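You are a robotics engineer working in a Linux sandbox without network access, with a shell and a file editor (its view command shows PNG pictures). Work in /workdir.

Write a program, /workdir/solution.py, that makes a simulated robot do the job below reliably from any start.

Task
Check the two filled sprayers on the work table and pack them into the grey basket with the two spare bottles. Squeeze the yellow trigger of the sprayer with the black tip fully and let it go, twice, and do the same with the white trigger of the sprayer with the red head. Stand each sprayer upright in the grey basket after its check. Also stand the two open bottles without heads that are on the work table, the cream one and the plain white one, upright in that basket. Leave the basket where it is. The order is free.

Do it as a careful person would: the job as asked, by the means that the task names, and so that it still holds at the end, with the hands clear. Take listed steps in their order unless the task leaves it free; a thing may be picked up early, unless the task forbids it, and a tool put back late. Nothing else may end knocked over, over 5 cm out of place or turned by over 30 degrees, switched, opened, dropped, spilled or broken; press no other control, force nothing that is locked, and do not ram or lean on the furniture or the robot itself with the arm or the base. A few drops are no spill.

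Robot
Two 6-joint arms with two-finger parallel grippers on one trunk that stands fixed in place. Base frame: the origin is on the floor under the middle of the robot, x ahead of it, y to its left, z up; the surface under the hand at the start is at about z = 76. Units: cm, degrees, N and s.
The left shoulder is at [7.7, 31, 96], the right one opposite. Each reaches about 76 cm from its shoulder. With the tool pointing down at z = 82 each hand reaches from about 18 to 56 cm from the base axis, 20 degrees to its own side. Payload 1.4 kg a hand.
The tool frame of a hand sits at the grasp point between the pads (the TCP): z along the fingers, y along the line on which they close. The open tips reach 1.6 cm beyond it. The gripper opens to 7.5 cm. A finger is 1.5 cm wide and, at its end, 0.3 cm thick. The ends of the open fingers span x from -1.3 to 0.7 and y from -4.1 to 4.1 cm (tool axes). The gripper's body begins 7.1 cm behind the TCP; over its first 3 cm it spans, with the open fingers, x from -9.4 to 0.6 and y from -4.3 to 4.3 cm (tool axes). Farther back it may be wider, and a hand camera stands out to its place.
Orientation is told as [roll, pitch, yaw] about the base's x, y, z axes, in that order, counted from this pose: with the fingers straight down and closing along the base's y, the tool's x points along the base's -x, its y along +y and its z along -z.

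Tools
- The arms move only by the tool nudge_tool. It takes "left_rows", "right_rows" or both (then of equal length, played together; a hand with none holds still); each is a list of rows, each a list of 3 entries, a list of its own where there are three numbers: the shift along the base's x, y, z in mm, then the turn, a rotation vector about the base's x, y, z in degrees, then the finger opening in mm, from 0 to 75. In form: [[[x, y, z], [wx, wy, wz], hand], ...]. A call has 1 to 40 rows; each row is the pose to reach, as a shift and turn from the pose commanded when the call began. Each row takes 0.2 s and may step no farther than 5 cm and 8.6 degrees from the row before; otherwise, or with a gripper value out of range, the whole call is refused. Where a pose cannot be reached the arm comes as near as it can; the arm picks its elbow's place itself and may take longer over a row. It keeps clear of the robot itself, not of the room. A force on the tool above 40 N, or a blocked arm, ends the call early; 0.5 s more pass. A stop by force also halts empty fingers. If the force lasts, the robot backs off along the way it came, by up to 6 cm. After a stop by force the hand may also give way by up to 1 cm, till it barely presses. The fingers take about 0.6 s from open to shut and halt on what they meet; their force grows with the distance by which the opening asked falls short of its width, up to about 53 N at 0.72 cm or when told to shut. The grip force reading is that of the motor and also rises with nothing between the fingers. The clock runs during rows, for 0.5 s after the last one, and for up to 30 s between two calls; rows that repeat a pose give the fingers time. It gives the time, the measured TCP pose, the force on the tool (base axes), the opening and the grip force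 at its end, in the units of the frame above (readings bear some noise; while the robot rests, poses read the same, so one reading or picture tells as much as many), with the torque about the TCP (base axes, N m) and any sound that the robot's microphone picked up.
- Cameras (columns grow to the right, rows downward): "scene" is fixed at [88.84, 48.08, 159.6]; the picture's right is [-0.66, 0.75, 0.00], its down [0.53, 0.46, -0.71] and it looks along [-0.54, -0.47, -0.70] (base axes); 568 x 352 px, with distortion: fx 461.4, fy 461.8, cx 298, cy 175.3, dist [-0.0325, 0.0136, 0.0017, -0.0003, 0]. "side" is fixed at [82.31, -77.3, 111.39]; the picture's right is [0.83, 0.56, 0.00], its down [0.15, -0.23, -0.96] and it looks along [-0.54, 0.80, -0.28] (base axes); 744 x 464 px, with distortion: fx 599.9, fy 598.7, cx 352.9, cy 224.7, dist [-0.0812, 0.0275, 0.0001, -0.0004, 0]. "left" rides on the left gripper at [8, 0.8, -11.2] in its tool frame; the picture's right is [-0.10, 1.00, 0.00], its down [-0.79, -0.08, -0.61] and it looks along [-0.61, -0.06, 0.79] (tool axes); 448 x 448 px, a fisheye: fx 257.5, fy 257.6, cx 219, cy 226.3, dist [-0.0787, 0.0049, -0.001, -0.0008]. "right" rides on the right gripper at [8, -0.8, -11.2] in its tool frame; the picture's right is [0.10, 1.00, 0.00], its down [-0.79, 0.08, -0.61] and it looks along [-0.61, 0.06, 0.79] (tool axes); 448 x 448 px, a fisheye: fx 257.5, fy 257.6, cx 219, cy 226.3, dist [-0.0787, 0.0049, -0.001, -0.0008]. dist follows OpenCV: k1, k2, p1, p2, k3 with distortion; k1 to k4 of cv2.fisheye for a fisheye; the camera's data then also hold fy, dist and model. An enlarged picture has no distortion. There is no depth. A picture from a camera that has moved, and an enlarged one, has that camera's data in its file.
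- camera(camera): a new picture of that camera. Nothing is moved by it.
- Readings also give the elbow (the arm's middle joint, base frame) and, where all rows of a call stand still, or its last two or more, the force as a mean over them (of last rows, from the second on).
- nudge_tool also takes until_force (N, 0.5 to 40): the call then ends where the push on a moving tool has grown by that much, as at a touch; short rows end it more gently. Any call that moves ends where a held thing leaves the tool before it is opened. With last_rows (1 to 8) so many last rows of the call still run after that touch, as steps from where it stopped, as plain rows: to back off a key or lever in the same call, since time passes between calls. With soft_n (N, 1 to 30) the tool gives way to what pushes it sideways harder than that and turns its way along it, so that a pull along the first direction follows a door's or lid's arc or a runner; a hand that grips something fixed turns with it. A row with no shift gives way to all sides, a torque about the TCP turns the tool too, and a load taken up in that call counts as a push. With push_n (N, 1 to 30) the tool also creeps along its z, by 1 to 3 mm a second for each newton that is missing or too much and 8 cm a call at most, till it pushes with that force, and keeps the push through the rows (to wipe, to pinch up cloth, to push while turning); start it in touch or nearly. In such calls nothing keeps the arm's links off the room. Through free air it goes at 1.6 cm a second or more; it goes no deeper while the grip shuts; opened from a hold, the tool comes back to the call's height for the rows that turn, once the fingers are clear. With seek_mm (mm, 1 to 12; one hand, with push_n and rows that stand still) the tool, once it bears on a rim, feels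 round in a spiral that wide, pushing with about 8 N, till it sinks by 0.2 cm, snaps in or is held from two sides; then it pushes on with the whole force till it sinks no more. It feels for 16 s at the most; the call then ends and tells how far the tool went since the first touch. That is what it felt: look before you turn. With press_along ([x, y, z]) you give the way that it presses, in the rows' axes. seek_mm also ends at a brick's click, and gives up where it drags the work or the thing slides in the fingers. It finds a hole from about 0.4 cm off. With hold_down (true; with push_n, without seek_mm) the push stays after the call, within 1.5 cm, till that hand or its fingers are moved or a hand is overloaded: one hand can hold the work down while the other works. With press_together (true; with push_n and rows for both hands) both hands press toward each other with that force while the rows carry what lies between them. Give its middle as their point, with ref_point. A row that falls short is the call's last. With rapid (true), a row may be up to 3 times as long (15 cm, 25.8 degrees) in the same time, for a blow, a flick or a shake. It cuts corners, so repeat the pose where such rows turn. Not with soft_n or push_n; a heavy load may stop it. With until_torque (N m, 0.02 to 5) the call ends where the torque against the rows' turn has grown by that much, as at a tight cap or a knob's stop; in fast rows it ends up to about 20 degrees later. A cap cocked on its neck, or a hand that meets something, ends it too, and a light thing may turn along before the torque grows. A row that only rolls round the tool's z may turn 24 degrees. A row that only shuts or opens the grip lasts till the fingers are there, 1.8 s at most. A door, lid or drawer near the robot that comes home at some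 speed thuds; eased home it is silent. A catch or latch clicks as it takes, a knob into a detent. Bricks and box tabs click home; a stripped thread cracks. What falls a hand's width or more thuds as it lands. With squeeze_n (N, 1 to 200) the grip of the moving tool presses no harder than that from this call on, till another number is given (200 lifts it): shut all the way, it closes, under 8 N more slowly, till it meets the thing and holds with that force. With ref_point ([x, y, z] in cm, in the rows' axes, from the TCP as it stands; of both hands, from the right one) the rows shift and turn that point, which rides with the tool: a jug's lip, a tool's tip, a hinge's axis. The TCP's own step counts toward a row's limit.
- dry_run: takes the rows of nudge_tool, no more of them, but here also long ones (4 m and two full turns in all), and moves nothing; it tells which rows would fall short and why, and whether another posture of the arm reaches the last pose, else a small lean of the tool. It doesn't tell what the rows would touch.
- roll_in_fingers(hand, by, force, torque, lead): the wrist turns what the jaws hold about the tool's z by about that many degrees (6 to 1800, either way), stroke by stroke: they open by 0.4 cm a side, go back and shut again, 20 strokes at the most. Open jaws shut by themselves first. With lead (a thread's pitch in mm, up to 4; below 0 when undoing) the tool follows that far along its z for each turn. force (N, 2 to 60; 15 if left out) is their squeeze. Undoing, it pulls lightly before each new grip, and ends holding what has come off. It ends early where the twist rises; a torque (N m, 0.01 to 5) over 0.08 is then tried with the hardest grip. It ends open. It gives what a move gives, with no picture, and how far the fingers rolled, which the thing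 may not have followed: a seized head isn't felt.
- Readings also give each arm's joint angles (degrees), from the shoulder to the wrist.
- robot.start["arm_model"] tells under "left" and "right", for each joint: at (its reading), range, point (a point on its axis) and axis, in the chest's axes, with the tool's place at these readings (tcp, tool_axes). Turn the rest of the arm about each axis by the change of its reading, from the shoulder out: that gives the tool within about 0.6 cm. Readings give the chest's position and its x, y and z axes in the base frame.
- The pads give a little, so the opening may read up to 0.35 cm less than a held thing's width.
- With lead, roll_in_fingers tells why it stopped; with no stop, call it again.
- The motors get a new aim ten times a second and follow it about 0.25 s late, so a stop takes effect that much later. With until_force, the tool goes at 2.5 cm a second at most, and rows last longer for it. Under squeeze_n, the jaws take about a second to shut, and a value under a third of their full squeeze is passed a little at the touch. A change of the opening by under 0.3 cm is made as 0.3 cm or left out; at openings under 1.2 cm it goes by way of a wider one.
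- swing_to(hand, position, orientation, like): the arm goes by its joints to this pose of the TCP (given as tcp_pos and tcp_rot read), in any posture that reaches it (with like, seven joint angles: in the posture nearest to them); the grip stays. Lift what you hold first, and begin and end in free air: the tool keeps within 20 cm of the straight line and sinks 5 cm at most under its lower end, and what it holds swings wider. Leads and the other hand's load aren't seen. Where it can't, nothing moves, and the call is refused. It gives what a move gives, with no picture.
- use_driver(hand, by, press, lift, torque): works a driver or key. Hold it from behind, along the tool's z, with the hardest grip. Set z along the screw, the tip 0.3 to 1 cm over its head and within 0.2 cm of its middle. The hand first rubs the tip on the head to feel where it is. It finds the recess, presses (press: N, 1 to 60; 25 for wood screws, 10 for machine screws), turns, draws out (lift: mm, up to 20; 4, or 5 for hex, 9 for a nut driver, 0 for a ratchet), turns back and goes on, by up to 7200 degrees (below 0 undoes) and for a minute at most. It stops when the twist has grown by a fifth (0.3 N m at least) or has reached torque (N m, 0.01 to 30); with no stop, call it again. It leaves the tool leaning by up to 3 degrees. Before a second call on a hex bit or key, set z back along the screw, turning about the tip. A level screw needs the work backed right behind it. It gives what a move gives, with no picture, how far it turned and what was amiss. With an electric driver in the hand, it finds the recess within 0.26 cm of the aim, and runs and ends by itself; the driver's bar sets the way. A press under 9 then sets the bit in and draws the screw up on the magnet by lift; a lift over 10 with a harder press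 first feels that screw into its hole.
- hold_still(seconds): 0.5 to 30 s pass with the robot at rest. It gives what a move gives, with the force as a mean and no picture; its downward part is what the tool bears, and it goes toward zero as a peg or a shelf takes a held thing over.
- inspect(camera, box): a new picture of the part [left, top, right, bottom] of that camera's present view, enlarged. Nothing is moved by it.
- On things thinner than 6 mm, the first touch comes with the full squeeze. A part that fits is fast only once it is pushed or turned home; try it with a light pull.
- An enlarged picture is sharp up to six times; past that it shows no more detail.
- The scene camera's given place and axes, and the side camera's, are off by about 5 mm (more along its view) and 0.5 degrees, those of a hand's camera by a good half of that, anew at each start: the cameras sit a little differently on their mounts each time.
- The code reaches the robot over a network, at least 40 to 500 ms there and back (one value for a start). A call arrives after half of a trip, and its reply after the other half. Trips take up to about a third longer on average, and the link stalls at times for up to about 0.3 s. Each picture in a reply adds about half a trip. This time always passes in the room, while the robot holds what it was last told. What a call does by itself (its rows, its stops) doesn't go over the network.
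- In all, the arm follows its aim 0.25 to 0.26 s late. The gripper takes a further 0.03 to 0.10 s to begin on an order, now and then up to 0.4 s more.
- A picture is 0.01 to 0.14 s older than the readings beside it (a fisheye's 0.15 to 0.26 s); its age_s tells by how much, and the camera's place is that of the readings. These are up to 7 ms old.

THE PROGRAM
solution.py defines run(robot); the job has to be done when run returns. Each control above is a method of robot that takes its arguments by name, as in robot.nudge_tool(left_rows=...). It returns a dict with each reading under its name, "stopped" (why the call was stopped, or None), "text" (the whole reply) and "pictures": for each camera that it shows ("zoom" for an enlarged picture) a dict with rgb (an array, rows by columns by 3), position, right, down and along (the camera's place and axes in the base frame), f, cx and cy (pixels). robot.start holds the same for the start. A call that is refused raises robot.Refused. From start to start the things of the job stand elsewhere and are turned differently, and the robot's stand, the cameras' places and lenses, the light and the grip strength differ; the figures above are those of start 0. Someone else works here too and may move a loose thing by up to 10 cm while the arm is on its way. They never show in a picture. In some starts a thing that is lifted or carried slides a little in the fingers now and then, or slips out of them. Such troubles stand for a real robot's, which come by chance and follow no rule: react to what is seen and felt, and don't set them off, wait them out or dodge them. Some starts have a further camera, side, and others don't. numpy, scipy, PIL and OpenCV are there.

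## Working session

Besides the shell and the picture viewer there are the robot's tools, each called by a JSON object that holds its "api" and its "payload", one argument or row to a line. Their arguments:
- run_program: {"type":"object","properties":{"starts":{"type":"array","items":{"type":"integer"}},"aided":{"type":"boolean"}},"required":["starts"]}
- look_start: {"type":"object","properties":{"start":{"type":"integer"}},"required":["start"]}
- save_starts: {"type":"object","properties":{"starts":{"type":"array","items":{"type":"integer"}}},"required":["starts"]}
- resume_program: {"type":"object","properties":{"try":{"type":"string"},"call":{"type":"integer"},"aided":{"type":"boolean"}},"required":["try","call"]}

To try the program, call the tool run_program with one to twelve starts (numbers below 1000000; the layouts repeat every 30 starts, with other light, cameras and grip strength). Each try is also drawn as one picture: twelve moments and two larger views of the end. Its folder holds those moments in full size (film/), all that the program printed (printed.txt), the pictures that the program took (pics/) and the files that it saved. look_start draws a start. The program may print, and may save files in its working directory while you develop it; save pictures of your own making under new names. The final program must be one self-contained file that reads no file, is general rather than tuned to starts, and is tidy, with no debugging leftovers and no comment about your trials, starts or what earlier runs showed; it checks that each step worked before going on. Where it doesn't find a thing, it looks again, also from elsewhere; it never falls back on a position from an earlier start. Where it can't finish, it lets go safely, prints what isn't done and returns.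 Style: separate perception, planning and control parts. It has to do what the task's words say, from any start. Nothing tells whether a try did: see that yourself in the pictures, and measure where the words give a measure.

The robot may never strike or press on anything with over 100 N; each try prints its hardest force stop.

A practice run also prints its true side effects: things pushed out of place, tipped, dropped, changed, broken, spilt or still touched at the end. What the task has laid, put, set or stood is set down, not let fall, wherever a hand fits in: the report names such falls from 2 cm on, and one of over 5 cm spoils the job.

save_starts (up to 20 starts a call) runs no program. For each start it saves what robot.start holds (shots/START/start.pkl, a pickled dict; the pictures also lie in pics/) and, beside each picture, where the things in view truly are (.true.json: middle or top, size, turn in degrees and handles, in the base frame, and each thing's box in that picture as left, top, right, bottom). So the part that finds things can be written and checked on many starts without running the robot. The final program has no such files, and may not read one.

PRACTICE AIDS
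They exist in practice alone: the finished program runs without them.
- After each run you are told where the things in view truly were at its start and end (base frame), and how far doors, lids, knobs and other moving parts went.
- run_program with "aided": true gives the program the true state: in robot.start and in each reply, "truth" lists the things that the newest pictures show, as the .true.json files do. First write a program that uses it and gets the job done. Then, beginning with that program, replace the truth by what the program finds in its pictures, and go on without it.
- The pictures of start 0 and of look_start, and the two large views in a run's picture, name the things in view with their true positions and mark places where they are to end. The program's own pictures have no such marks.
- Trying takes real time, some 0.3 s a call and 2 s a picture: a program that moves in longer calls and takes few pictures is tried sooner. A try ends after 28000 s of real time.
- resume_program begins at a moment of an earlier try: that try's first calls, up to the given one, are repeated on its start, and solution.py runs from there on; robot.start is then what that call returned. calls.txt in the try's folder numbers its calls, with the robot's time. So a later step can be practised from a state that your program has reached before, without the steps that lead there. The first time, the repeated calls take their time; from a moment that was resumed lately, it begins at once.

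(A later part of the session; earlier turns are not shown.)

```bash
cd /workdir && cat src/p4_control.py; cat devhooks.py
```

```text
# ---------------------------------------------------------------------------
# Control
# ---------------------------------------------------------------------------

ROUNDS = 10    # how often the work is taken up anew
STEPS = 12    # the most steps in a round
SQUEEZED_WIDTH = 4.7   # across the collar and a trigger that is fully in


class Setback(Exception):
    """A step did not work out; the message tells how."""


class Slip(Setback):
    """What the fingers held gave way."""


class Driver:
    """Moves the arms and takes pictures, and keeps the scene up to date with both."""

    def __init__(self, robot, scene):
        self.robot, self.scene = robot, scene
        self.opening = {name: FULL_WIDTH for name in HANDS}
        self.clicks = 0

    def play(self, arm, tools, openings=None, **options):
        """Send true tool poses as rows, counted from where the tool has got to."""
        if openings is None:
            openings = [self.opening[arm.name]] * len(tools)
        self.opening[arm.name] = openings[-1]
        now = arm.reading.T
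        rows = [[(10 * (aim - now)[:3, 3]).tolist(), np.degrees(turn_between(now, aim)).tolist(),
                 float(10 * opening)] for aim, opening in zip(arm.readings_for(np.array(tools)), openings)]
        try:
            reply = self.robot.nudge_tool(**{arm.name + "_rows": rows}, **options)
        except self.robot.Refused as refusal:
            raise Setback(f"a move of the {arm.name} arm was refused: {refusal}") from refusal
        self.scene.note(reply)
        self.clicks += "click" in str(reply.get("heard"))
        DEV["calls"] += 1; arm.sag = getattr(arm, "sag", 0) + (now[:3, 3] + np.array(rows[-1][0]) / 10 - arm.reading.T[:3, 3])  # DEV
        self.last = reply  # DEV
        odd = [k + ": " + str(v) for k, v in reply.items() if "reach" in k or "sound" in k or "heard" in k]  # DEV
        if odd: print("   !!", odd)  # DEV
        if reply["stopped"]:
            kind = Slip if "left the tool" in reply["stopped"] else Setback
            raise kind(f"the {arm.name} arm {reply['stopped']}")

    def follow(self, arm, path, step):
        """Go along straight lines through the poses of path, by about step a row, easing in and out."""
        for goal in path:
            pieces = int(separation(arm.tool(), goal) / (22 * step)) + 1
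            for end in between(arm.tool()[None], goal[None], np.arange(1, pieces + 1) / pieces)[0]:
                count = min(int(np.pi / 2 * separation(arm.tool(), end) / step) + 2, 39)
                shares = 0.5 - 0.5 * np.cos(np.pi * np.arange(1, count + 1) / count)
                self.play(arm, [*between(arm.tool()[None], end[None], shares)[0], end])
                if separation(arm.tool(), end) > 5.0:
                    raise Setback(f"the {arm.name} arm did not get where it was sent")

    def settle(self, arm, goal, tolerance):
        """Work the tool onto goal against the friction and sag of the joints."""
        trace = []  # DEV
        for _ in range(7):
            tool = arm.tool()
            aligned = np.degrees(np.linalg.norm(turn_between(tool, goal))) < 1.5
            trace.append(f"{np.linalg.norm((tool - goal)[:3, 3]):.2f}" + "r" * (not aligned))  # DEV
            if aligned and np.linalg.norm((tool - goal)[:3, 3]) < tolerance:
                break
            self.follow(arm, [pose(tool[:3, :3], goal[:3, 3]) if aligned else goal], 1.0)
        print("   settle", *trace, "sag", np.round(arm.sag, 1))  # DEV

    def travel(self, arm, goal, short=0.0):
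        """Go to goal by a clear way, or as far along it as leaves the distance short to go."""
        load = None if arm.load is None else load_balls(arm.load, arm.load.T)
        path = route(Space(self.scene, arm, self.scene.layout()), arm.tool(), goal, load)
        if path is None:
            raise Setback(f"there is no clear way for the {arm.name} arm")
        path = cut_short([arm.tool(), *path], short)
        if path:
            self.follow(arm, path, 1.6 if arm.load else 2.1)

    def rest(self, arm):
        if separation(arm.tool(), rest_pose(arm)) > 3.0:
            self.travel(arm, rest_pose(arm))

    def grip(self, arm, opening, force=200):
        self.play(arm, [arm.tool()] * 4, [opening] * 4, squeeze_n=force)

    def shoot(self, names):
        shots = {}
        for name in names:
            reply = self.robot.camera(camera=name)
            shots[name] = reply["pictures"][name]
            self.truth = reply.get("truth"); DEV["calls"] += 1  # DEV
        dev_log(self, shots)  # DEV
        return self.scene.develop(shots)

    def look(self, arm, around=False, touched=None):
        """Update the scene from the hand's camera and, if around, from the fixed ones too."""
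        fixed = [name for name in self.scene.cameras if name not in HANDS]
        pictures = self.shoot([arm.name] + (fixed if around else []))
        self.scene.update(pictures, touched)
        dev_draw(self, pictures)  # DEV
        return pictures


class Job:
    def __init__(self, robot):
        self.scene = Scene(robot.start)
        self.driver = Driver(robot, self.scene)
        self.origin = None   # where the bottle that was last picked up stood

    def rise(self):
        """Bring the hands from where they start to their resting poses."""
        for arm in self.scene.arms.values():
            above = pose(tool_axes(16, 0), np.r_[arm.tool()[:2, 3], 104.0])
            self.driver.follow(arm, [above, rest_pose(arm)], 2.1)

    def survey(self):
        """Look with all cameras, and from further places for as long as something is missing."""
        scene, driver = self.scene, self.driver
        scene.survey(driver.shoot(scene.cameras))
        for arm in scene.arms.values():
            for viewpoint in viewpoints(arm):
                if len(scene.known()) < len(scene.things):
                    print("LOOK elsewhere", arm.name)  # DEV
                    driver.travel(arm, viewpoint)
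                    scene.survey(driver.shoot(scene.cameras))
            driver.rest(arm)

    def approach(self, arm, bottle, grip, stops, tolerance):
        """Bring the open hand to grip, a pose in the bottle's frame, looking at each of the stops."""
        driver = self.driver
        driver.rest(self.scene.other(arm))
        expected = bottle.T
        driver.focus = self.scene.things.index(bottle)  # DEV

        def look(around):
            pictures = driver.look(arm, around)
            if not bottle.found or separation(bottle.T, expected) > 2.5:
                raise Setback(f"the {bottle.name} is not where it was")
            return pictures

        for short in (12.0, 0.0):
            driver.travel(arm, backed(bottle.T @ grip, stops[0]), short)
            pictures = look(True)
        for stop in stops[1:] + (0, 0, 0):
            if quality(pictures[:1], bottle)[0] < 0.3:
                raise Setback(f"the hand's camera does not make out the {bottle.name}")
            goal = backed(bottle.T @ grip, stop)
            if np.linalg.norm((arm.tool() - goal)[:3, 3]) < 1.5 * tolerance:
                return
            driver.settle(arm, goal, tolerance)
            pictures = look(False)
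        if np.linalg.norm((arm.tool() - bottle.T @ grip)[:3, 3]) > 3 * tolerance:
            raise Setback(f"the hand does not line up with the {bottle.name}")

    def back_off(self, arm, distance=STANDOFF, rise=0.0):
        self.driver.follow(arm, [raised(backed(arm.tool(), distance), rise)], 1.0)

    def stroke(self, arm, sprayer, entry, openings):
        """Move the fingers gently while the hand keeps the one behind the collar where it is."""
        travel = np.clip((6.3 - np.r_[openings[1:], openings[-1]]) / 2, 0, 0.8)
        try:
            self.driver.play(arm, [shifted(entry, -way * sprayer.T[:3, 0]) for way in travel],
                             openings, squeeze_n=35)
        except Slip:   # a trigger that yields feels like a load that leaves
            self.driver.grip(arm, openings[-1], 35)

    def squeeze(self, arm, sprayer):
        """One full squeeze of the trigger, and its release."""
        driver, entry, clicks = self.driver, arm.tool(), self.driver.clicks
        self.stroke(arm, sprayer, entry, [6.8, 6.4, 6.0, 5.6, 5.2, 4.8, 4.4, 4.0, 3.6, 3.6])
        print("   stroke", arm.width, driver.last[arm.name + "_finger_force"])  # DEV
        driver.grip(arm, 3.6)
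        sprayer.show_trigger(TRIGGER_TRAVEL)
        angle = trigger_angle(driver.look(arm, touched=sprayer)[0], sprayer)
        sprayer.show_trigger(0)
        print("   squeezed", arm.width, angle, driver.last[arm.name + "_finger_force"], driver.clicks - clicks)  # DEV
        signs = [driver.clicks > clicks, abs(arm.width - SQUEEZED_WIDTH) < 0.2, angle >= TRIGGER_TRAVEL - 2]
        full = sum(signs) >= 2
        sprayer.squeezes_due -= full
        self.stroke(arm, sprayer, entry, [4.4, 4.8, 5.2, 5.6, 6.0, 6.4, 6.8, 7.2, 7.5, 7.5, 7.5])
        angle = trigger_angle(driver.look(arm, True, sprayer)[0], sprayer)
        print("   released", arm.width, angle)  # DEV
        if not full:
            raise Setback(f"the trigger of the {sprayer.name} did not go all the way in")
        if angle > 4:
            raise Setback(f"the trigger of the {sprayer.name} has not come back")

    def check(self, move):
        """Squeeze a sprayer's trigger as often as is due."""
        _, arm, sprayer, grip = move
        print("CHECK", sprayer.name, arm.name, round(move.score, 1))  # DEV
        self.approach(arm, sprayer, grip, (4.0, 1.8), 0.15)
        while sprayer.squeezes_due:
            self.driver.settle(arm, sprayer.T @ grip, 0.25)
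            self.squeeze(arm, sprayer)
        self.driver.settle(arm, sprayer.T @ grip, 0.3)
        self.back_off(arm, 3.5)

    def pick(self, move):
        arm, bottle, driver = move.arm, move.bottle, self.driver
        print("PICK", bottle.name, arm.name, round(move.score, 1), "pitch", round(tilt_of(move.grip)), np.round(move.grip[:3, 3], 1))  # DEV
        bottle.T = move.start
        self.approach(arm, bottle, move.grip, (STANDOFF,), 0.3)
        driver.grip(arm, 0.0, 45 if bottle.has_head else 20)
        print("   gripped", arm.width, driver.last[arm.name + "_finger_force"])  # DEV
        if not 1.0 < arm.width < 4.3:
            raise Setback(f"the fingers did not close on the {bottle.name}")
        self.origin = transform(bottle.T, 4 * UP)
        hover = raised(arm.tool(), HOVER if upright(bottle.T) else SWING_UP)
        arm.take(bottle)
        driver.follow(arm, [hover], 0.6)
        driver.settle(arm, hover, 0.7)
        self.look_at_load(arm)

    def look_at_load(self, arm):
        pictures = self.driver.look(arm, True)
        print("   load", arm.width, np.round(inverse(arm.load.T)[:3, 3], 2), round(tilt_of(arm.load.T)), "z", round(arm.load.position()[2], 2), "q", np.round(quality(pictures[:1], arm.load), 2))  # DEV
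        if arm.width < 0.8:
            raise Slip(f"the {arm.load.name} is no longer in the hand")

    def set_down(self, arm, target):
        """Lower the load onto target, let go of it and see that it stands."""
        driver, bottle = self.driver, arm.load

        def tool_for(height):
            return raised(target, height) @ inverse(bottle.T)

        driver.follow(arm, [tool_for(1.0)], 1.2)
        driver.settle(arm, tool_for(1.0), 0.3)
        for _ in range(6):
            height = bottle.position()[2] - target[2, 3]
            driver.follow(arm, [tool_for(min(height, 0.4) - 0.8)], 0.5)
            print("   lower", round(height, 2), "->", round(bottle.position()[2] - target[2, 3], 2), np.round(arm.sag, 1))  # DEV
            if height < 0.5 and bottle.position()[2] - target[2, 3] > height - 0.2:
                break
        self.look_at_load(arm)
        if bottle.position()[2] > target[2, 3] + 1.2:
            raise Setback(f"the {bottle.name} does not come down")
        driver.play(arm, [arm.tool()] * 6, np.linspace(arm.width + 0.3, FULL_WIDTH, 6))
        arm.leave(target[2, 3])
        self.back_off(arm, rise=1.0)
        pictures = driver.look(arm, True, bottle)
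        if not bottle.found or quality(pictures, bottle)[0] < 0.25:
            raise Setback(f"the {bottle.name} does not stand where it was set down")

    def stand(self, arm, target):
        """Carry the load to a target on the table and set it down there."""
        self.driver.travel(arm, raised(target, HOVER) @ inverse(arm.load.T))
        self.look_at_load(arm)
        self.set_down(arm, target)

    def shift(self, move):
        """Stand a bottle anew close to where it is."""
        self.pick(move)
        self.stand(move.arm, move.target)

    def pack(self, move):
        arm, scene = move.arm, self.scene
        self.pick(move)
        target = move.target
        for _ in range(4):
            target = plan_place(scene, arm, target)
            if target is None:
                raise Setback(f"the {move.bottle.name} cannot be brought into the basket")
            above = raised(target, OVER_RIM) @ inverse(arm.load.T)
            if separation(arm.tool(), above) < 2.5:
                break
            self.driver.travel(arm, above)
            self.look_at_load(arm)
        print("PLACE", np.round(transform(inverse(scene.basket.T), target[:3, 3]), 1))  # DEV
        self.driver.settle(arm, above, 0.3)
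        self.set_down(arm, target)

    def step(self):
        """Do the next thing that is due. False if there is none."""
        move = plan_next(self.scene) if self.scene.basket.found else None
        if isinstance(move, Squeeze):
            self.check(move)
        elif move and move.packs:
            self.pack(move)
        elif move:
            self.shift(move)
        return move is not None

    def put_back(self, arm):
        """Stand the load where it was taken from, or close by."""
        space = Space(self.scene, arm, self.scene.layout())
        self.stand(arm, plan_standing(space, arm.load, self.origin, inverse(arm.load.T))[1])

    def clear_hands(self):
        """Put down what is held, let go of everything and bring both hands to rest."""
        for arm in self.scene.arms.values():
            if arm.load is not None:
                self.driver.play(arm, [arm.tool()] * 3)
                if arm.width < 0.8:
                    arm.leave(TABLE_Z)
                else:
                    self.put_back(arm)
            if arm.width < FULL_WIDTH - 0.3:
                self.driver.grip(arm, FULL_WIDTH)
            if Space(self.scene, arm, self.scene.layout()).margins(arm.tool()[None])[0] < 0.5:
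                self.back_off(arm)
            self.driver.rest(arm)

    def undone(self):
        scene = self.scene
        return ([f"the {thing.name} was not found" for thing in scene.things if not thing.found]
                + [f"the {bottle.name} is not checked" for bottle in scene.bottles if bottle.squeezes_due]
                + [f"the {bottle.name} is not in the basket" for bottle in scene.bottles
                   if bottle not in scene.packed()])

    def take_up(self):
        """Start afresh with clear hands and do what is due. True if there was nothing to do."""
        self.clear_hands()
        self.survey()
        steps = 0
        while steps < STEPS and self.step():
            steps += 1
        return steps == 0

    def work(self):
        attempt(self.rise)
        if not any(attempt(self.take_up) for _ in range(ROUNDS)):
            attempt(self.clear_hands)


def attempt(action):
    """The result of action, or None if it met a setback."""
    try:
        return action()
    except Setback as setback:
        print(f"Setback: {setback}.")
        return None


def run(robot):
    job = Job(robot)
    job.work()
    print("Not done: " + "; ".join(job.undone()) + "." if job.undone() else "The job is done.")


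import pickle, time
DEV = dict(n=0, log=[], calls=0)
def dev_state(sc):
    return dict(things=[(t.T.copy(), next((n for n, a in sc.arms.items() if t.parent is a.hand), None), t.found, getattr(t, 'packed', 0), t.pivot.copy(), getattr(t, 'angle', 0)) for t in sc.things],
                arms={n: (a.reading.T.copy(), a.hand.T.copy(), a.width, list(a.sightings), a.offsets, a.covariance, a.remainder) for n, a in sc.arms.items()},
                cams={n: (c.T.copy(), c.wood, 0) for n, c in sc.cameras.items()})
def dev_log(driver, shots, focus=None):
    DEV['driver'] = driver
    if not DEV['n']:
        pickle.dump(dict(driver.robot.start), open('start.pkl', 'wb'))
    pickle.dump(dict(state=dev_state(driver.scene), shots=shots, truth=driver.truth, focus=getattr(driver, 'focus', None)), open(f"look{DEV['n'] + 1:03d}.pkl", 'wb'))
def dev_draw(driver, pictures):
    sc = driver.scene
    DEV['n'] += 1
    ims = []
    for p in pictures:
        k = 1.5 if p.camera.fisheye else 672 / p.rgb.shape[0]
        im = cv2.resize(np.ascontiguousarray(p.rgb[..., ::-1]), None, fx=k, fy=k, interpolation=cv2.INTER_CUBIC)
        for t in sc.known():
            o = Outline(t.parts, t.world(), p.camera, 0.5)
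            if len(o.points):
                for u in p.camera.project(o.points):
                    cv2.circle(im, tuple(np.round((u + .5) * k - .5).astype(int).tolist()), 1, (0, 255, 0), -1)
        ims.append(im[:672])
    cv2.imwrite(f"look{DEV['n']:03d}.jpg", np.hstack(ims), [1, 80])
    out = []
    for t in driver.truth or []:
        if t['name'].endswith('trigger') and t['now'] > 0.5: out.append(f"{t['name'][:3]}-trig {t['now']}")
    for th in sc.known():
        c = [t for t in driver.truth or [] if t['name'] == ('basket' if th is sc.basket else 'spray bottle')]
        if not c: continue
        mid = transform(th.world(), (0, 0, 5.3 if th is sc.basket else 7.7))
        b = min(c, key=lambda t: np.linalg.norm(mid - t['centre']))
        e = mid - b['centre']
        if (np.linalg.norm(e) > 0.55 or th.parent or b['tilt'] > 1) and np.linalg.norm(e) < 5: out.append(f"{th.name[-8:]}{np.round(e, 1).tolist()}" + (f" tilt {tilt_of(th.world()):.0f}/{b['tilt']}" if b['tilt'] or th.parent else ''))
    print(f"  look{DEV['n']:03d} c{DEV['calls']}", ' '.join(out))
import builtins
def print(*a, **k):
    with open('dev.txt', 'a') as f: builtins.print(*a, file=f, **k)
    if a and str(a[0]).startswith(('Setback', 'Not done', 'The job')): builtins.print(*a, **k)
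```

```bash
cd /workdir && cat src/p2_perception.py
```

```text
# ---------------------------------------------------------------------------
# Perception: outlines of the known shapes are searched for and fitted to edges
# ---------------------------------------------------------------------------

WORK_AREA = (np.array([22.0, -54.0]), np.array([82.0, 54.0]))


def sigmoid(x):
    return 0.5 + 0.5 * np.tanh(x / 2)


def camera_pose(data):
    axes = np.column_stack([data["right"], data["down"], data["along"]])
    return pose(Rotation.from_matrix(axes).as_matrix(), data["position"])


class Camera(Frame):
    """A lens at a pose; hand is the frame that it rides on, if any."""

    def __init__(self, data, hand=None):
        super().__init__(camera_pose(data))
        self.hand = hand
        self.attach(hand)
        self.nominal = self.T.copy()
        self.focal = np.array([data["f"], data.get("fy", data["f"])])
        self.centre = np.array([data["cx"], data["cy"]])
        self.fisheye = data.get("model") == "fisheye"
        self.dist = np.r_[data.get("dist", []), np.zeros(5)][:5]
        self.wood = None

    def to_pixels(self, local):
        x, y, z = np.moveaxis(local, -1, 0)
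        k = self.dist
        if self.fisheye:
            r = np.hypot(x, y)
            angle = np.minimum(np.arctan2(r, z), 1.4)
            a2 = angle * angle
            gain = angle * (1 + a2 * (k[0] + a2 * (k[1] + a2 * (k[2] + a2 * k[3])))) / (r + 1e-9)
            u, v = x * gain, y * gain
        else:
            depth = np.maximum(z, 0.6 * np.hypot(x, y) + 1e-9)
            x, y = x / depth, y / depth
            r2 = x * x + y * y
            gain = 1 + r2 * (k[0] + r2 * (k[1] + r2 * k[4]))
            u = x * gain + 2 * k[2] * x * y + k[3] * (r2 + 2 * x * x)
            v = y * gain + k[2] * (r2 + 2 * y * y) + 2 * k[3] * x * y
        return np.stack([u, v], -1) * self.focal + self.centre

    def project(self, points):
        return self.to_pixels(transform(inverse(self.world()), points))

    def position(self):
        return self.world()[:3, 3]


class Picture:
    """One picture, as colour features and as maps of how much each pixel looks like each tone."""

    def __init__(self, camera, rgb):
        self.camera = camera
        self.rgb = rgb  # DEV
        self.size = np.array(rgb.shape[1::-1])
        smooth = np.moveaxis(cv2.GaussianBlur(rgb.astype(np.float32), (0, 0), 0.8), -1, 0)
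        r, g, b = np.log(smooth + 8)
        light = (r + g + b) / 3
        self.features = np.dstack([0.5 * light, r - b, 1.2 * (r - g)])
        r, g, b = np.log(smooth + 3)
        rows, columns = np.indices(rgb.shape[:2])
        self.blind = np.zeros(rgb.shape[:2], bool)
        if camera.fisheye:
            radius = np.hypot(columns - camera.centre[0], rows - camera.centre[1])
            self.blind = radius > 0.88 * camera.focal[0]
        self.blind[:3] = self.blind[-3:] = self.blind[:, :3] = self.blind[:, -3:] = True
        if camera.wood is None:
            camera.wood = self._table_colour(r - g, g - b)
        redness, yellowness = r - g - camera.wood[0], g - b - camera.wood[1]
        red = sigmoid((redness - 0.42) / 0.08)
        yellow = sigmoid((yellowness - 3 * redness - 0.55) / 0.12) * sigmoid((yellowness + 0.1) / 0.1)
        plain = sigmoid((-0.36 - redness - yellowness) / 0.07) * (1 - red)
        dark = sigmoid((np.percentile(light, 80) - 1.25 - light) / 0.12)
        in_shade = 0.65 * dark if camera.fisheye else 0.0
        self.tones = np.stack([plain * (1 - dark), *np.maximum([plain, red, yellow], in_shade),
                               dark * (1 - red)])
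        self.sketches = {}

    def _table_colour(self, redness, yellowness):
        grid = np.mgrid[36:80:0.5, -36:50:0.5, TABLE_Z:TABLE_Z + 1].reshape(3, -1).T
        at = self.index(self.camera.project(grid))
        colours = np.c_[redness[at], yellowness[at]][~self.blind[at]]
        warmth = colours.sum(1)
        return np.median(colours[warmth > 0.7 * np.percentile(warmth, 90)], axis=0)

    def index(self, pixels):
        at = np.clip(pixels + 0.5, 0, self.size - 1).astype(np.intp)
        return at[..., 1], at[..., 0]

    def sketch(self, owner, pieces=(), balls=()):
        """Note how far away owner is at each pixel that it covers."""
        eye = self.camera.position()
        shapes = []
        for piece in pieces:
            outline = cv2.convexHull(np.round(self.camera.project(piece)).astype(np.int32))
            shapes.append((np.linalg.norm(piece.mean(0) - eye), outline, piece.mean(0)))
        for *centre, radius in balls:
            distance = np.linalg.norm(centre - eye)
            size = int(self.camera.focal[0] * (radius + 0.7) / max(distance, radius + 1))
            u, v = np.round(self.camera.project(centre)).astype(int)
            circle = cv2.ellipse2Poly((int(u), int(v)), (size, size), 0, 0, 360, 30)
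            shapes.append((distance - radius, circle, centre))
        depth = np.full(self.blind.shape, np.inf, np.float32)
        ahead = self.camera.world()[:3, 2]
        for distance, outline, centre in sorted(shapes, key=lambda shape: -shape[0]):
            if unit(centre - eye) @ ahead > 0.3:
                cv2.fillConvexPoly(depth, outline, float(distance))
        self.sketches[owner] = cv2.erode(depth, np.ones((5, 5)))

    def free_depth(self, thing):
        """Up to what distance the view of thing is free, at each pixel."""
        depth = np.where(self.blind, 0, np.inf).astype(np.float32)
        for owner, other in self.sketches.items():
            if owner is not thing:
                depth = np.minimum(depth, other)
        return depth


class Outline:
    """Points along the outline of a shape as seen from one camera, with outward normals."""

    def __init__(self, parts, T, camera, spacing):
        eye = camera.position()
        clouds = [transform(T, part.points) for part in parts]
        ahead = unit(np.vstack(clouds).mean(0) - eye)
        across = unit(np.cross(ahead, [0.3, 0.2, 1.0]))
        axes = np.array([across, np.cross(ahead, across), ahead])

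        def flatten(points):
            local = (points - eye) @ axes.T
            return local[:, :2] / np.maximum(local[:, 2:], 0.5)

        loops = [cloud[cv2.convexHull(np.float32(1000 * flatten(cloud)), returnPoints=False)[:, 0]]
                 for cloud in clouds]
        points, tangents, owner = [], [], []
        for k, loop in enumerate(loops):
            sides = np.roll(loop, -1, 0) - loop
            seen_length = np.linalg.norm(np.cross(sides, unit(loop - eye)), axis=1) + 1e-9
            along = np.r_[0, np.cumsum(seen_length)]
            marks = np.arange(spacing / 2, along[-1], spacing)
            i = np.searchsorted(along, marks) - 1
            points.append(loop[i] + sides[i] * ((marks - along[i]) / seen_length[i])[:, None])
            tangents.append(sides[i])
            owner.append(np.full(len(i), k))
        points, tangents, owner = np.vstack(points), np.vstack(tangents), np.concatenate(owner)
        layers = np.array([part.layer for part in parts])[owner]
        flat, keep = flatten(points), np.ones(len(points), bool)
        for k, loop in enumerate(loops):
            corners = flatten(loop)
            sides = np.roll(corners, -1, 0) - corners
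            outward = unit(np.c_[sides[:, 1], -sides[:, 0]])
            beyond = (flat @ outward.T - (corners * outward).sum(1)).max(1)
            keep &= (beyond > 1 / camera.focal[0]) | (owner == k) | (layers > parts[k].layer)
        self.points = points[keep]
        self.normals = unit(np.cross(tangents[keep], self.points - eye))
        self.tones = np.array([part.tone for part in parts])[owner[keep]]
        self.weights = np.array([part.weight for part in parts])[owner[keep]]


def evidence(picture, outline, free, placements, slack):
    """Compare the picture with the outline at many placements (maps into camera axes).

    Returns, for each, the support found and the share of the outline that is in view.
    """
    camera = picture.camera
    distance = np.linalg.norm(outline.points - camera.position(), axis=1)
    step = outline.normals * np.maximum(slack, 1.6 * distance / camera.focal[0])[:, None]
    turns, shifts = np.swapaxes(placements[:, :3, :3], 1, 2), placements[:, None, :3, 3]
    local = (outline.points - step) @ turns + shifts
    inner = picture.index(camera.to_pixels(local))
    outer = picture.index(camera.to_pixels((outline.points + step) @ turns + shifts))
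    reach = np.linalg.norm(local, axis=-1) - 2.0
    seen = ((free[inner] > reach) & (free[outer] > reach)) * outline.weights
    like_inner = picture.tones[(outline.tones,) + inner]
    like_outer = picture.tones[(outline.tones,) + outer]
    contrast = np.linalg.norm(picture.features[inner] - picture.features[outer], axis=-1)
    stands_out = np.maximum(1 - like_outer, 0.7 * np.clip((contrast - 0.03) / 0.1, 0, 1))
    support = like_inner * stands_out - 0.6 * (1 - like_inner)
    total = max(outline.weights.sum(), 1e-6)
    return (support * seen).sum(-1) / total, seen.sum(-1) / total


def match(pictures, thing, parts=None, T=None, slack=0.25):
    """How well thing fits at its pose (at most 1), and how many whole outlines that rests on."""
    support = seen = 0.0
    for picture in pictures:
        camera = picture.camera
        outline = Outline(parts or thing.parts, thing.world() if T is None else T, camera, 0.5)
        found = evidence(picture, outline, picture.free_depth(thing),
                         inverse(camera.world())[None], slack)
        support, seen = support + found[0][0], seen + found[1][0]
    return support / max(seen, 0.05), seen


def scan(pictures, thing, parts, poses, slack, spacing):
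    """The support that all pictures give to each of many poses that differ by a shift."""
    total = np.zeros(len(poses))
    keys = np.c_[np.floor(poses[:, :2, 3] / 8), np.round(poses[:, :2, :3].reshape(-1, 6), 3)]
    _, tile_of = np.unique(keys + 0.0, axis=0, return_inverse=True)
    for picture in pictures:
        free, to_camera = picture.free_depth(thing), inverse(picture.camera.world())
        for tile in range(tile_of.max() + 1):
            members = np.flatnonzero(tile_of.ravel() == tile)
            middle = pose(poses[members[0], :3, :3], poses[members, :3, 3].mean(0))
            outline = Outline(parts, middle, picture.camera, spacing)
            placements = to_camera @ poses[members] @ inverse(middle)
            total[members] += evidence(picture, outline, free, placements, slack)[0]
    return total


def table_poses(rests, low, high, step):
    """Each of the poses rests, moved to each point of a grid between the corners low and high."""
    xs, ys = (np.arange(low[k], high[k] + step / 2, step) for k in (0, 1))
    spots = np.stack(np.meshgrid(xs, ys), -1).reshape(-1, 2)
    poses = np.repeat(rests, len(spots), axis=0)
    poses[:, :2, 3] = np.tile(spots, (len(rests), 1))
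    return poses


def poses_near(rests, reach, step):
    return table_poses(rests, rests[0, :2, 3] - reach, rests[0, :2, 3] + reach, step)


def peaks(poses, scores, count, apart):
    best = []
    for i in np.argsort(-scores):
        if all(np.linalg.norm(poses[i, :3, 3] - T[:3, 3]) > apart for T in best):
            best.append(poses[i])
            if len(best) == count:
                break
    return best


def possible_poses(thing, reach):
    """Where to search: within reach of a thing that is found, else anywhere.

    A bottle that has gone missing may also have fallen over.
    """
    if isinstance(thing, Basket):
        rests = turned(on_table(*thing.position()[:2]), np.arange(0, 180, 7.5))
        return (poses_near(rests, reach, 1.5) if thing.found else
                table_poses(rests, WORK_AREA[0] + [6, 30], WORK_AREA[1] - [8, 30], 1.5))
    if thing.found:
        return poses_near(thing.T[None], reach, 1.0)
    poses = table_poses([on_table(0, 0)], *WORK_AREA, 1.0)
    if thing.seen_before:
        fallen = turned(on_table(*thing.position()[:2]) @ ON_SIDE, range(0, 360, 12))
        poses = np.concatenate([poses, poses_near(fallen, 24, 1.5)])
    return poses


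def search_basket(pictures, basket, poses):
    """The basket's likeliest pose near one of poses."""
    rim = basket.parts[1:2]
    poses = np.concatenate([poses_near(turned(T, range(-6, 7, 2)), 1.5, 0.5) for T in
                            peaks(poses, scan(pictures, basket, rim, poses, 0.9, 2.5), 3, 3.0)])
    return poses[scan(pictures, basket, basket.parts, poses, 0.35, 1.2).argmax()]


def search_bottle(pictures, bottle, poses, others):
    """The bottle's likeliest pose near one of poses that is clear of the others, or None."""
    round_parts = bottle.parts[:3]
    for other in others:
        poses = poses[other.distance(poses[:, :3, 3] + 6.5 * poses[:, :3, 2]) > 3.2]
    if not len(poses):
        return None
    candidates = []
    for T in peaks(poses, scan(pictures, bottle, round_parts, poses, 0.6, 1.2), 5, 4.0):
        near = poses_near(turned(T, [0] if upright(T) else range(-9, 10, 3)), 1.25, 0.25)
        T = near[scan(pictures, bottle, round_parts, near, 0.25, 0.7).argmax()]
        if bottle.has_head:
            near = poses_near(turned(T, range(0, 360, 10), T[:3, 2]), 0.3, 0.3)
            heads = scan(pictures, bottle, bottle.parts[2:], near, 0.3, 0.5)
            T = near[heads.argmax()]
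        fit, seen = match(pictures, bottle, T=T)
        candidates.append((fit * seen + (heads.max() if bottle.has_head else 0), T))
    return max(candidates, key=lambda candidate: candidate[0])[1]


def find_edges(picture, points, normals, tones, reach):
    """Along each normal, the offset in pixels to the likeliest edge, its weight, and
    how the offset depends on the point's position."""
    camera = picture.camera
    pixels = camera.project(points)
    slopes = np.stack([(camera.project(points + 0.01 * axis) - pixels) / 0.01
                       for axis in np.eye(3)], -1)
    tangents = np.cross(normals, points - camera.position())
    along = unit(np.einsum("nij,nj->ni", slopes, tangents))
    outward = np.c_[along[:, 1], -along[:, 0]]
    outward *= np.sign(np.einsum("ni,nij,nj->n", outward, slopes, normals))[:, None]
    steps = np.arange(-reach - 2, reach + 3)
    line = pixels[:, None] + outward[:, None] * steps[None, :, None]
    profile = sum(cv2.remap(picture.features, np.float32(line + side * along[:, None]), None,
                            cv2.INTER_LINEAR) for side in (-1.2, 0, 1.2)) / 3
    strength = np.linalg.norm(profile[:, 2:] - profile[:, :-2], axis=-1)
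    before, here, after = strength[:, :-2], strength[:, 1:-1], strength[:, 2:]
    like = picture.tones[(tones[:, None],) + picture.index(line)]
    plausible = 0.15 + like[:, :-4] * (1.3 - 0.6 * like[:, 4:])
    score = (np.minimum(here, 0.2 + 0.1 * here) * (here >= before) * (here >= after) * plausible
             * np.exp(-0.5 * (steps[2:-2] / (0.7 * reach)) ** 2))
    best = (np.arange(len(points)), score.argmax(1))
    bend = np.minimum(before[best] - 2 * here[best] + after[best], -1e-6)
    offsets = steps[2:-2][best[1]] + np.clip(0.5 * (before[best] - after[best]) / bend, -0.5, 0.5)
    weights = (np.clip((here[best] - 0.015) / 0.08, 0, 1) * np.minimum(plausible[best], 1)
               * (score[best] > 0))
    return offsets, weights, np.einsum("ni,nij->nj", outward, slopes)


def adjust(measure, spreads, reaches, expected=None):
    """Move the frames in spreads until the measured edge offsets vanish, as far as is likely.

    measure(reach) yields (thing, camera, points, offsets, weights, slopes).
    expected gives the likeliest pose of frames that have already been moved from it.
    """
    frames = list(spreads)
    sigma = block_diag(*spreads.values())
    moved = np.linalg.pinv(sigma) @ np.concatenate(
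        [frame.step_from((expected or {}).get(frame, frame.T)) for frame in frames])
    for reach in reaches:
        rows, offsets, weights = [], [], []
        for thing, camera, points, offset, weight, slopes in measure(reach):
            block = np.zeros((len(points), len(sigma)))
            for k, frame in enumerate(frames):
                sign = (frame in thing.chain()) - (frame in camera.chain())
                if sign:
                    T = frame.world()
                    lever = np.cross(points - transform(T, frame.pivot), slopes)
                    block[:, 6 * k:6 * k + 6] = sign * np.c_[slopes @ T[:3, :3], lever @ T[:3, :3]]
            rows.append(block @ sigma)
            offsets.append(offset)
            weights.append(weight)
        if not rows:
            return
        J, offsets, weights = np.vstack(rows), np.concatenate(offsets), np.concatenate(weights)
        step = np.zeros(len(sigma))
        for scale in np.array([1.0, 0.6, 0.4, 0.3, 0.3]) * reach:
            weighted = J.T * (weights / (1 + ((offsets - J @ step) / scale) ** 2))
            step = np.linalg.solve(weighted @ J + np.eye(len(sigma)), weighted @ offsets - moved)
        moved += step
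        for frame, change in zip(frames, (sigma @ step).reshape(-1, 6)):
            frame.T = frame.T @ nudges(change[None], frame.pivot)[0]


def fit_outlines(pictures, things, spreads, reaches, expected=None):
    """Fit the outlines of things to all pictures at once."""
    free = {(picture, thing): picture.free_depth(thing) for picture in pictures for thing in things}

    def measure(reach):
        for (picture, thing), depth in free.items():
            camera = picture.camera
            distance = np.linalg.norm(thing.position() + 10 * UP - camera.position())
            outline = Outline(thing.parts, thing.world(), camera,
                              max(0.25, 4 * distance / camera.focal[0]))
            at = picture.index(camera.project(outline.points))
            seen = depth[at] > np.linalg.norm(outline.points - camera.position(), axis=1) - 2.0
            if seen.sum() > 5:
                points = outline.points[seen]
                offsets, weights, slopes = find_edges(picture, points, outline.normals[seen],
                                                      outline.tones[seen], reach)
                yield thing, camera, points, offsets, weights * outline.weights[seen] / 3, slopes

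    adjust(measure, spreads, reaches, expected)


def fit_camera_mount(picture, width):
    """Correct where a hand's camera sits on its hand, from the outline of the open fingers."""
    camera = picture.camera
    side = np.repeat(np.arange(9), [4, 6, 6, 3, 1, 6, 5, 4, 4])
    share = np.concatenate([(np.arange(n) + 0.5) / n for n in np.bincount(side)])[:, None]

    def measure(reach):
        for sign in (1, -1):
            corners = transform(camera.hand.world(),
                                (FINGER_OUTLINE + [0, width / 2, 0]) * [1, sign, 1])
            tangents = corners[side + 1] - corners[side]
            points = corners[side] + tangents * share
            normals = sign * unit(np.cross(tangents, points - camera.position()))
            offsets, weights, slopes = find_edges(picture, points, normals,
                                                  np.full(len(side), DARK), reach)
            yield camera.hand, camera, points, offsets, 2 * weights, slopes

    adjust(measure, {camera: spread(0.3, 0.25)}, (14, 10, 7, 5, 3, 2, 2))


def aim_hand(picture, things, limit):
    """Turn the hand's frame about its camera, by up to limit degrees, to bring things into line."""
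    camera = picture.camera
    pans = np.radians(np.arange(-limit, limit + 0.1, 1.0))
    rolls = np.radians(np.arange(-limit, limit + 0.1, limit / 3))
    turns = np.tile(np.eye(4), (len(pans) ** 2 * len(rolls), 1, 1))
    turns[:, :3, :3] = turn(list(itertools.product(pans, pans, rolls)))
    placements = turns @ inverse(camera.world())
    total = sum(evidence(picture, Outline(thing.parts[:3], thing.world(), camera, 1.5),
                         picture.free_depth(thing), placements, 0.8)[0]
                * (2 if isinstance(thing, Basket) else 1) for thing in things)
    camera.hand.T = camera.hand.T @ camera.T @ inverse(turns[total.argmax()]) @ inverse(camera.T)


def shake(frame, sigma, pictures, things, rng=np.random.default_rng(0)):
    """Try many poses of frame, up to a few sigma off, and go on from the one that fits best."""
    steps, centre = rng.normal(size=(900, 6)), np.zeros(6)
    start = frame.world()
    views = [(picture, thing, picture.free_depth(thing),
              Outline(thing.parts, thing.world(), picture.camera, 0.12 * thing.radius))
             for picture in pictures for thing in things
             if (frame in thing.chain()) != (frame in picture.camera.chain())]
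    views = [view for view in views
             if evidence(view[0], view[3], view[2], inverse(view[0].camera.world())[None], 0.3)[1] > 0.15]
    for size in (1.2, 0.7, 0.4, 0.2):
        tries = np.vstack([centre, centre + size * steps])
        moves = start @ nudges(tries @ sigma.T, frame.pivot) @ inverse(start)
        scores = -0.008 * (tries ** 2).sum(1)
        for picture, thing, free, outline in views:
            placements = inverse(picture.camera.world()) @ (moves if frame in thing.chain() else inverse(moves))
            distance = np.linalg.norm(thing.position() + 10 * UP - picture.camera.position())
            scores += evidence(picture, outline, free, placements, 0.4 * size)[0] * min(1, 25 / distance)
        centre = tries[np.argsort(-scores)[:5]].mean(0)
    frame.T = frame.T @ nudges(centre[None] @ sigma.T, frame.pivot)[0]
```

```bash
cd /workdir && cat src/p2b_scene.py; cat sm.py; cat t23.py; cat t22.py
```

```text
def quality(pictures, thing):
    """How well the pictures bear out a thing's pose, head and all, and how much of it they see."""
    fit, seen = match(pictures, thing, slack=0.35)
    if thing.has_head and upright(thing.world()):
        head_fit, head_seen = match(pictures, thing, thing.parts[2:], slack=0.3)
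        if head_seen > 0.3:
            fit = min(fit, head_fit + 0.1)
    return fit, seen


def agreement(picture, things):
    """How well a picture bears out all the things in it."""
    fits, seen = np.array([match([picture], thing) for thing in things]).reshape(-1, 2).T
    return fits @ seen / max(seen.sum(), 0.6)


def trigger_angle(picture, sprayer):
    angles = np.arange(-4, TRIGGER_TRAVEL + 5, 2)
    fits = [match([picture], sprayer, trigger_parts(sprayer.trim, angle), slack=0.15) for angle in angles]
    return angles[np.argmax([fit * seen for fit, seen in fits])]


class Scene:
    """What is known about the things, the hands and the cameras."""

    def __init__(self, start):
        self.basket = Basket()
        self.sprayers = [Sprayer("sprayer with the red head", RED, GREY, RED),
                         Sprayer("sprayer with the black tip", GREY, YELLOW, DARK)]
        self.spares = [Bottle("first open bottle"), Bottle("second open bottle")]
        self.bottles = self.sprayers + self.spares
        self.things = [self.basket] + self.bottles
        self.arms = {name: Arm(name) for name in HANDS}
        self.note(start)
        self.cameras = {name: Camera(data, self.arms[name].hand if name in HANDS else None)
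                        for name, data in start["pictures"].items()}
        for name, arm in self.arms.items():
            fit_camera_mount(Picture(self.cameras[name], start["pictures"][name]["rgb"]), arm.width)
            self.cameras[name].wood = None

    def note(self, reply):
        for name, arm in self.arms.items():
            axes = Rotation.from_euler("xyz", reply[name + "_tcp_rot"], degrees=True).as_matrix()
            arm.move_to(pose(axes @ TOOL_DOWN, reply[name + "_tcp_pos"]))
            arm.width = reply[name + "_grip_width"]

    def known(self):
        return [thing for thing in self.things if thing.found]

    def layout(self):
        """The poses of the things that rest on the table."""
        return {thing: thing.T for thing in self.known() if thing.parent is None}

    def other(self, arm):
        return next(other for other in self.arms.values() if other is not arm)

    def packed(self):
        return [bottle for bottle in self.bottles if self.basket.found and bottle in self.layout()
                and upright(bottle.T) and self.basket.holds(bottle.position())]

    def develop(self, shots):
        """Pictures from what the cameras returned, by camera name."""
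        for name, arm in self.arms.items():
            if name in shots:
                arm.move_to(camera_pose(shots[name]) @ inverse(self.cameras[name].nominal))
        pictures = [Picture(self.cameras[name], data["rgb"]) for name, data in shots.items()]
        self.sketch(pictures)
        return pictures

    def sketch(self, pictures):
        for picture in pictures:
            picture.sketches = {}
            for arm in self.arms.values():
                if picture.camera.hand is arm.hand:
                    picture.sketch(arm, [transform(arm.tool(), piece)
                                         for piece in gripper_pieces(arm.width)])
                else:
                    picture.sketch(arm, balls=arm.balls())
            for thing in self.known():
                picture.sketch(thing, [transform(thing.world(), piece) for piece in thing.pieces()])

    def detect(self, pictures, thing, least=0.4, reach=None):
        """Search for thing, and adopt the best pose if it fits at least that well."""
        poses = possible_poses(thing, reach)
        if thing is self.basket:
            T = search_basket(pictures, thing, poses)
        else:
            # A missing sprayer may have been taken for an open bottle.
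            doubtful = self.spares if thing.has_head and not thing.found else []
            T = search_bottle(pictures, thing, poses,
                              [other for other in self.known() if other not in [thing] + doubtful])
        if T is None:
            return False
        before, thing.T = thing.T, T
        fit_outlines(pictures, [thing], {thing: thing.leeway(0.5, 5)}, (4, 3))
        fit, seen = quality(pictures, thing)
        print("   detect", thing.name, np.round(thing.position(), 1), round(fit, 2), round(seen, 2), "" if upright(thing.T) else "LYING")  # DEV
        if fit < least or seen < 0.35:
            thing.T = before
            return False
        thing.found = thing.seen_before = True
        self.drop_doubles()
        self.sketch(pictures)
        return True

    def drop_doubles(self):
        """An open bottle that seems to be where a sprayer is has to be searched for again."""
        for spare, sprayer in itertools.product(self.spares, self.sprayers):
            if sprayer.found and np.linalg.norm(spare.position() - sprayer.position()) < 5.0:
                spare.found = False

    def review(self, pictures, gone_below):
        """Search anew for resting things that don't look as expected. True if one was moved."""
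        moved = False
        for thing in self.layout():
            fit, seen = quality(pictures, thing)
            print(f" {fit:.2f}/{seen:.1f}", end="")  # DEV
            if seen > 0.3 and fit < 0.55:
                least = max(0.4, fit + (0.1 if seen > 1.2 else 0.25))
                if self.detect(pictures, thing, least, 13 if fit < 0.3 else 3):
                    moved = True
                elif fit < gone_below and seen > 0.8:
                    thing.found = False
        print()  # DEV
        return moved

    def hand_views(self, pictures):
        return [(arm, picture) for arm in self.arms.values() for picture in pictures
                if picture.camera.hand is arm.hand]

    def learn(self, pictures):
        for arm, picture in self.hand_views(pictures):
            print(f"   agree {arm.name[0]} {agreement(picture, self.layout()):.2f} step", np.round(arm.hand.step_from(arm.errors(arm.reading.T[None])[0]) * [1, 1, 1, 57, 57, 57], 1))  # DEV
            if agreement(picture, self.layout()) > 0.4:
                arm.learn()
            arm.move_to(arm.reading.T)

    def survey(self, pictures):
        """Find what is missing, and bring all cameras into line with each other."""
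        fixed = [picture for picture in pictures if picture.camera.hand is None]
        self.drop_doubles()
        self.review(fixed, 0.35)
        expected = {camera: camera.nominal for camera in self.cameras.values() if camera.hand is None}
        expected.update({arm.hand: arm.hand.T for arm in self.arms.values()})
        for views in (fixed, pictures):
            for thing in 2 * self.things:
                # The cameras disagree until they have been aligned on a first find.
                if not thing.found and self.detect(views if self.known() else views[:1], thing):
                    self.align(views, (12, 8, 5, 3), expected)
            for arm, picture in self.hand_views(pictures):
                if self.known() and agreement(picture, self.known()) < 0.45:
                    aim_hand(picture, self.known(), 9)
            self.align(pictures, (12, 8, 5, 3), expected)
            self.review(pictures, 0.35)
        self.align(pictures, (5, 3, 2, 2), expected)
        self.learn(pictures)
        if "driver" in globals().get("DEV", ()): dev_draw(DEV["driver"], pictures)  # DEV

    def align(self, pictures, reaches, expected):
        spreads = {thing: thing.leeway(1.0, 8) for thing in self.layout()}
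        spreads.update({picture.camera: spread(0.4, 0.4) for picture in pictures
                        if picture.camera.hand is None})
        spreads.update({arm.hand: arm.doubt() for arm, _ in self.hand_views(pictures)})
        self.sketch(pictures)
        fit_outlines(pictures, self.known(), spreads, reaches, expected)
        self.sketch(pictures)

    def refine(self, pictures, touched):
        """Fit the hands, what they hold and the resting things to new pictures."""
        loose = {arm.load: spread((0.5, 0.15, 0.7), (2, 5, 3)) for arm in self.arms.values() if arm.load}
        for arm, _ in self.hand_views(pictures):
            arm.move_to(arm.reading.T)
            loose[arm.hand] = arm.doubt()
        expected = {frame: frame.T for frame in loose}
        for frame, sigma in loose.items():
            shake(frame, sigma, pictures, self.known())
            self.sketch(pictures)
        for thing in self.layout():
            shift = 0.7 if thing is touched else 0.15
            if len(pictures) > 1:
                loose[thing] = thing.leeway(shift, 3 if thing.has_head or not upright(thing.T) else 0.5)
            elif np.linalg.norm((thing.position() - pictures[0].camera.position())[:2]) < 22:
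                loose[thing] = thing.leeway(shift, 0.3)
        fit_outlines(pictures, self.known(), loose, (9, 6, 4, 3, 3), expected)
        self.sketch(pictures)

    def update(self, pictures, touched=None):
        """Take in new pictures. With the fixed cameras, things that were moved are found again."""
        fixed = [picture for picture in pictures if picture.camera.hand is None]
        self.review(fixed, 0.1)
        self.refine(pictures, touched)
        if fixed and self.review(pictures, 0.1):
            self.refine(pictures, touched)
        self.learn(pictures)
# condensed log: plan steps, setbacks and outliers only
import sys,re,glob
import numpy as np
for d in sys.argv[1:]:
    print('==',d); line=''
    for l in open(d+'/dev.txt'):
        l=l.rstrip(); t=l.strip()
        if l.startswith(('PICK','CHECK')):
            if line: print(line)
            w=l.replace('sprayer with the ','').replace(' open bottle','').replace(' head','').replace(' tip','').split()
            line=' '.join(w[:4])+(f' p{180-int(w[5])}'+('n' if '1.5' in l.split('[')[1] else '') if l[0]=='P' else '')
        elif l.startswith(('Setback','Not done','The job','LOOK','RAISE')):
            if line: print(line)
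            line=''; print(l[:200])
        elif t.startswith('gripped'): line+=' g'+t.split()[1]
        elif t.startswith('squeezed'): line+=' sq'+'/'.join(t.split()[1:])
        elif t.startswith('released') and float(t.split()[2])>2: line+=' rel'+t.split()[2]
        elif t.startswith('!!') and 'click' not in t: line+=' '+t[:90]
        elif t.startswith('settle'):
            v=[float(x.rstrip('r')) for x in t.split('sag')[0].split()[1:]]
            if len(v)==7 and v[-1]>0.3: line+=f' unsettled{v[-1]}'
        elif t.startswith('agree'):
            v=np.array(t.split('[')[1].rstrip(']').split(),float)
            if line and (np.linalg.norm(v[:3])>0.9 or np.linalg.norm(v[3:])>2): line+=f' JUMP{np.linalg.norm(v[:3]):.1f}/{np.linalg.norm(v[3:]):.1f}({t.split()[2]})'
        elif t.startswith('look'):
            for m in re.finditer(r'(\S+ ?\S*)\[([^\]]*)\](?: tilt (\d+)/(\d+))?',t.split(' ',2)[2] if t.count(' ')>1 else ''):
                e=np.linalg.norm(np.array(m[2].split(','),float))
                if e>0.95 or m[3] and (abs(int(m[3])-int(m[4]))>3 or int(m[4])>6): line+=f' {t[4:7]}:{m[1].split()[-1]} e{e:.1f}'+(f' t{m[3]}/{m[4]}' if m[3] else '')
    if line: print(line)
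from dev import *
sc,L=restore('runs/033_start42002',43); L42=pickle.load(open('runs/033_start42002/look042.pkl','rb')); arm=sc.arms['left']; arm.move_to(L42['state']['arms']['left'][0])
b=arm.load; print(b.world()[:3,3],np.degrees(heading_of(b.world())),[t.position() for t in sc.things])
sp=Space(sc,arm,sc.layout()); load=load_balls(b,b.T)
print('start',sp.margins(arm.tool()[None],carried(arm.tool()[None],load)),arm.postures(arm.tool()[None],1.5)[0])
for h in (0,2,4,6,8,10,12): T=raised(arm.tool(),h)[None]; print(h,sp.margins(T,carried(T,load)),arm.postures(T,1.5)[0])
for gap,spots in arrangements(sc)[:2]:
  for spot in spots:
    s,t=best_stances(sp,b,spot,inverse(b.T)[None],OVER_RIM); goal=raised(t[0],OVER_RIM)@inverse(b.T)
    if s[0]>0: t0=time.time(); print(spot,s,round(np.degrees(heading_of(t[0]))),[None if p is None else len(p) for p in (route(sp,arm.tool(),goal,load) for _ in range(4))],time.time()-t0)
from dev import *
import re
R=[]
for d in sys.argv[1:]:
    txt=open(d+'/dev.txt').read()
    for m in re.finditer(r'sag \[([^\]]*)\]\n   stroke.*\n(?:.*\n){2,4}?  look(\d+).*\n   squeezed (\S+)',txt):
        n=int(m[2]); L=pickle.load(open(f'{d}/look{n:03d}.pkl','rb')); st=L['state']; name=list(L['shots'])[0]
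        k=1 if st['things'][1][-1] else 2; r,h=st['arms'][name][:2]
        G=inverse(st['things'][k][0])@r@h; p=transform(G,(-0.4,0,1.6)); s=np.sign(G[1,2]); sag=np.array(m[1].split(),float)
        R.append([p[1]*s,p[2],float(m[3]),sag@st['things'][k][0][:3,1]*s,sag[2]])
R=np.array(R); print(len(R)); print(R.mean(0),R.std(0)); print(np.percentile(R,[0,2,10,50,90,98,100],axis=0)); v=R[:,1]-15.1+2.07*(R[:,0]-0.3); print(np.sort(v)[-10:],np.sort(v)[:5]); print(np.corrcoef(R.T))
```

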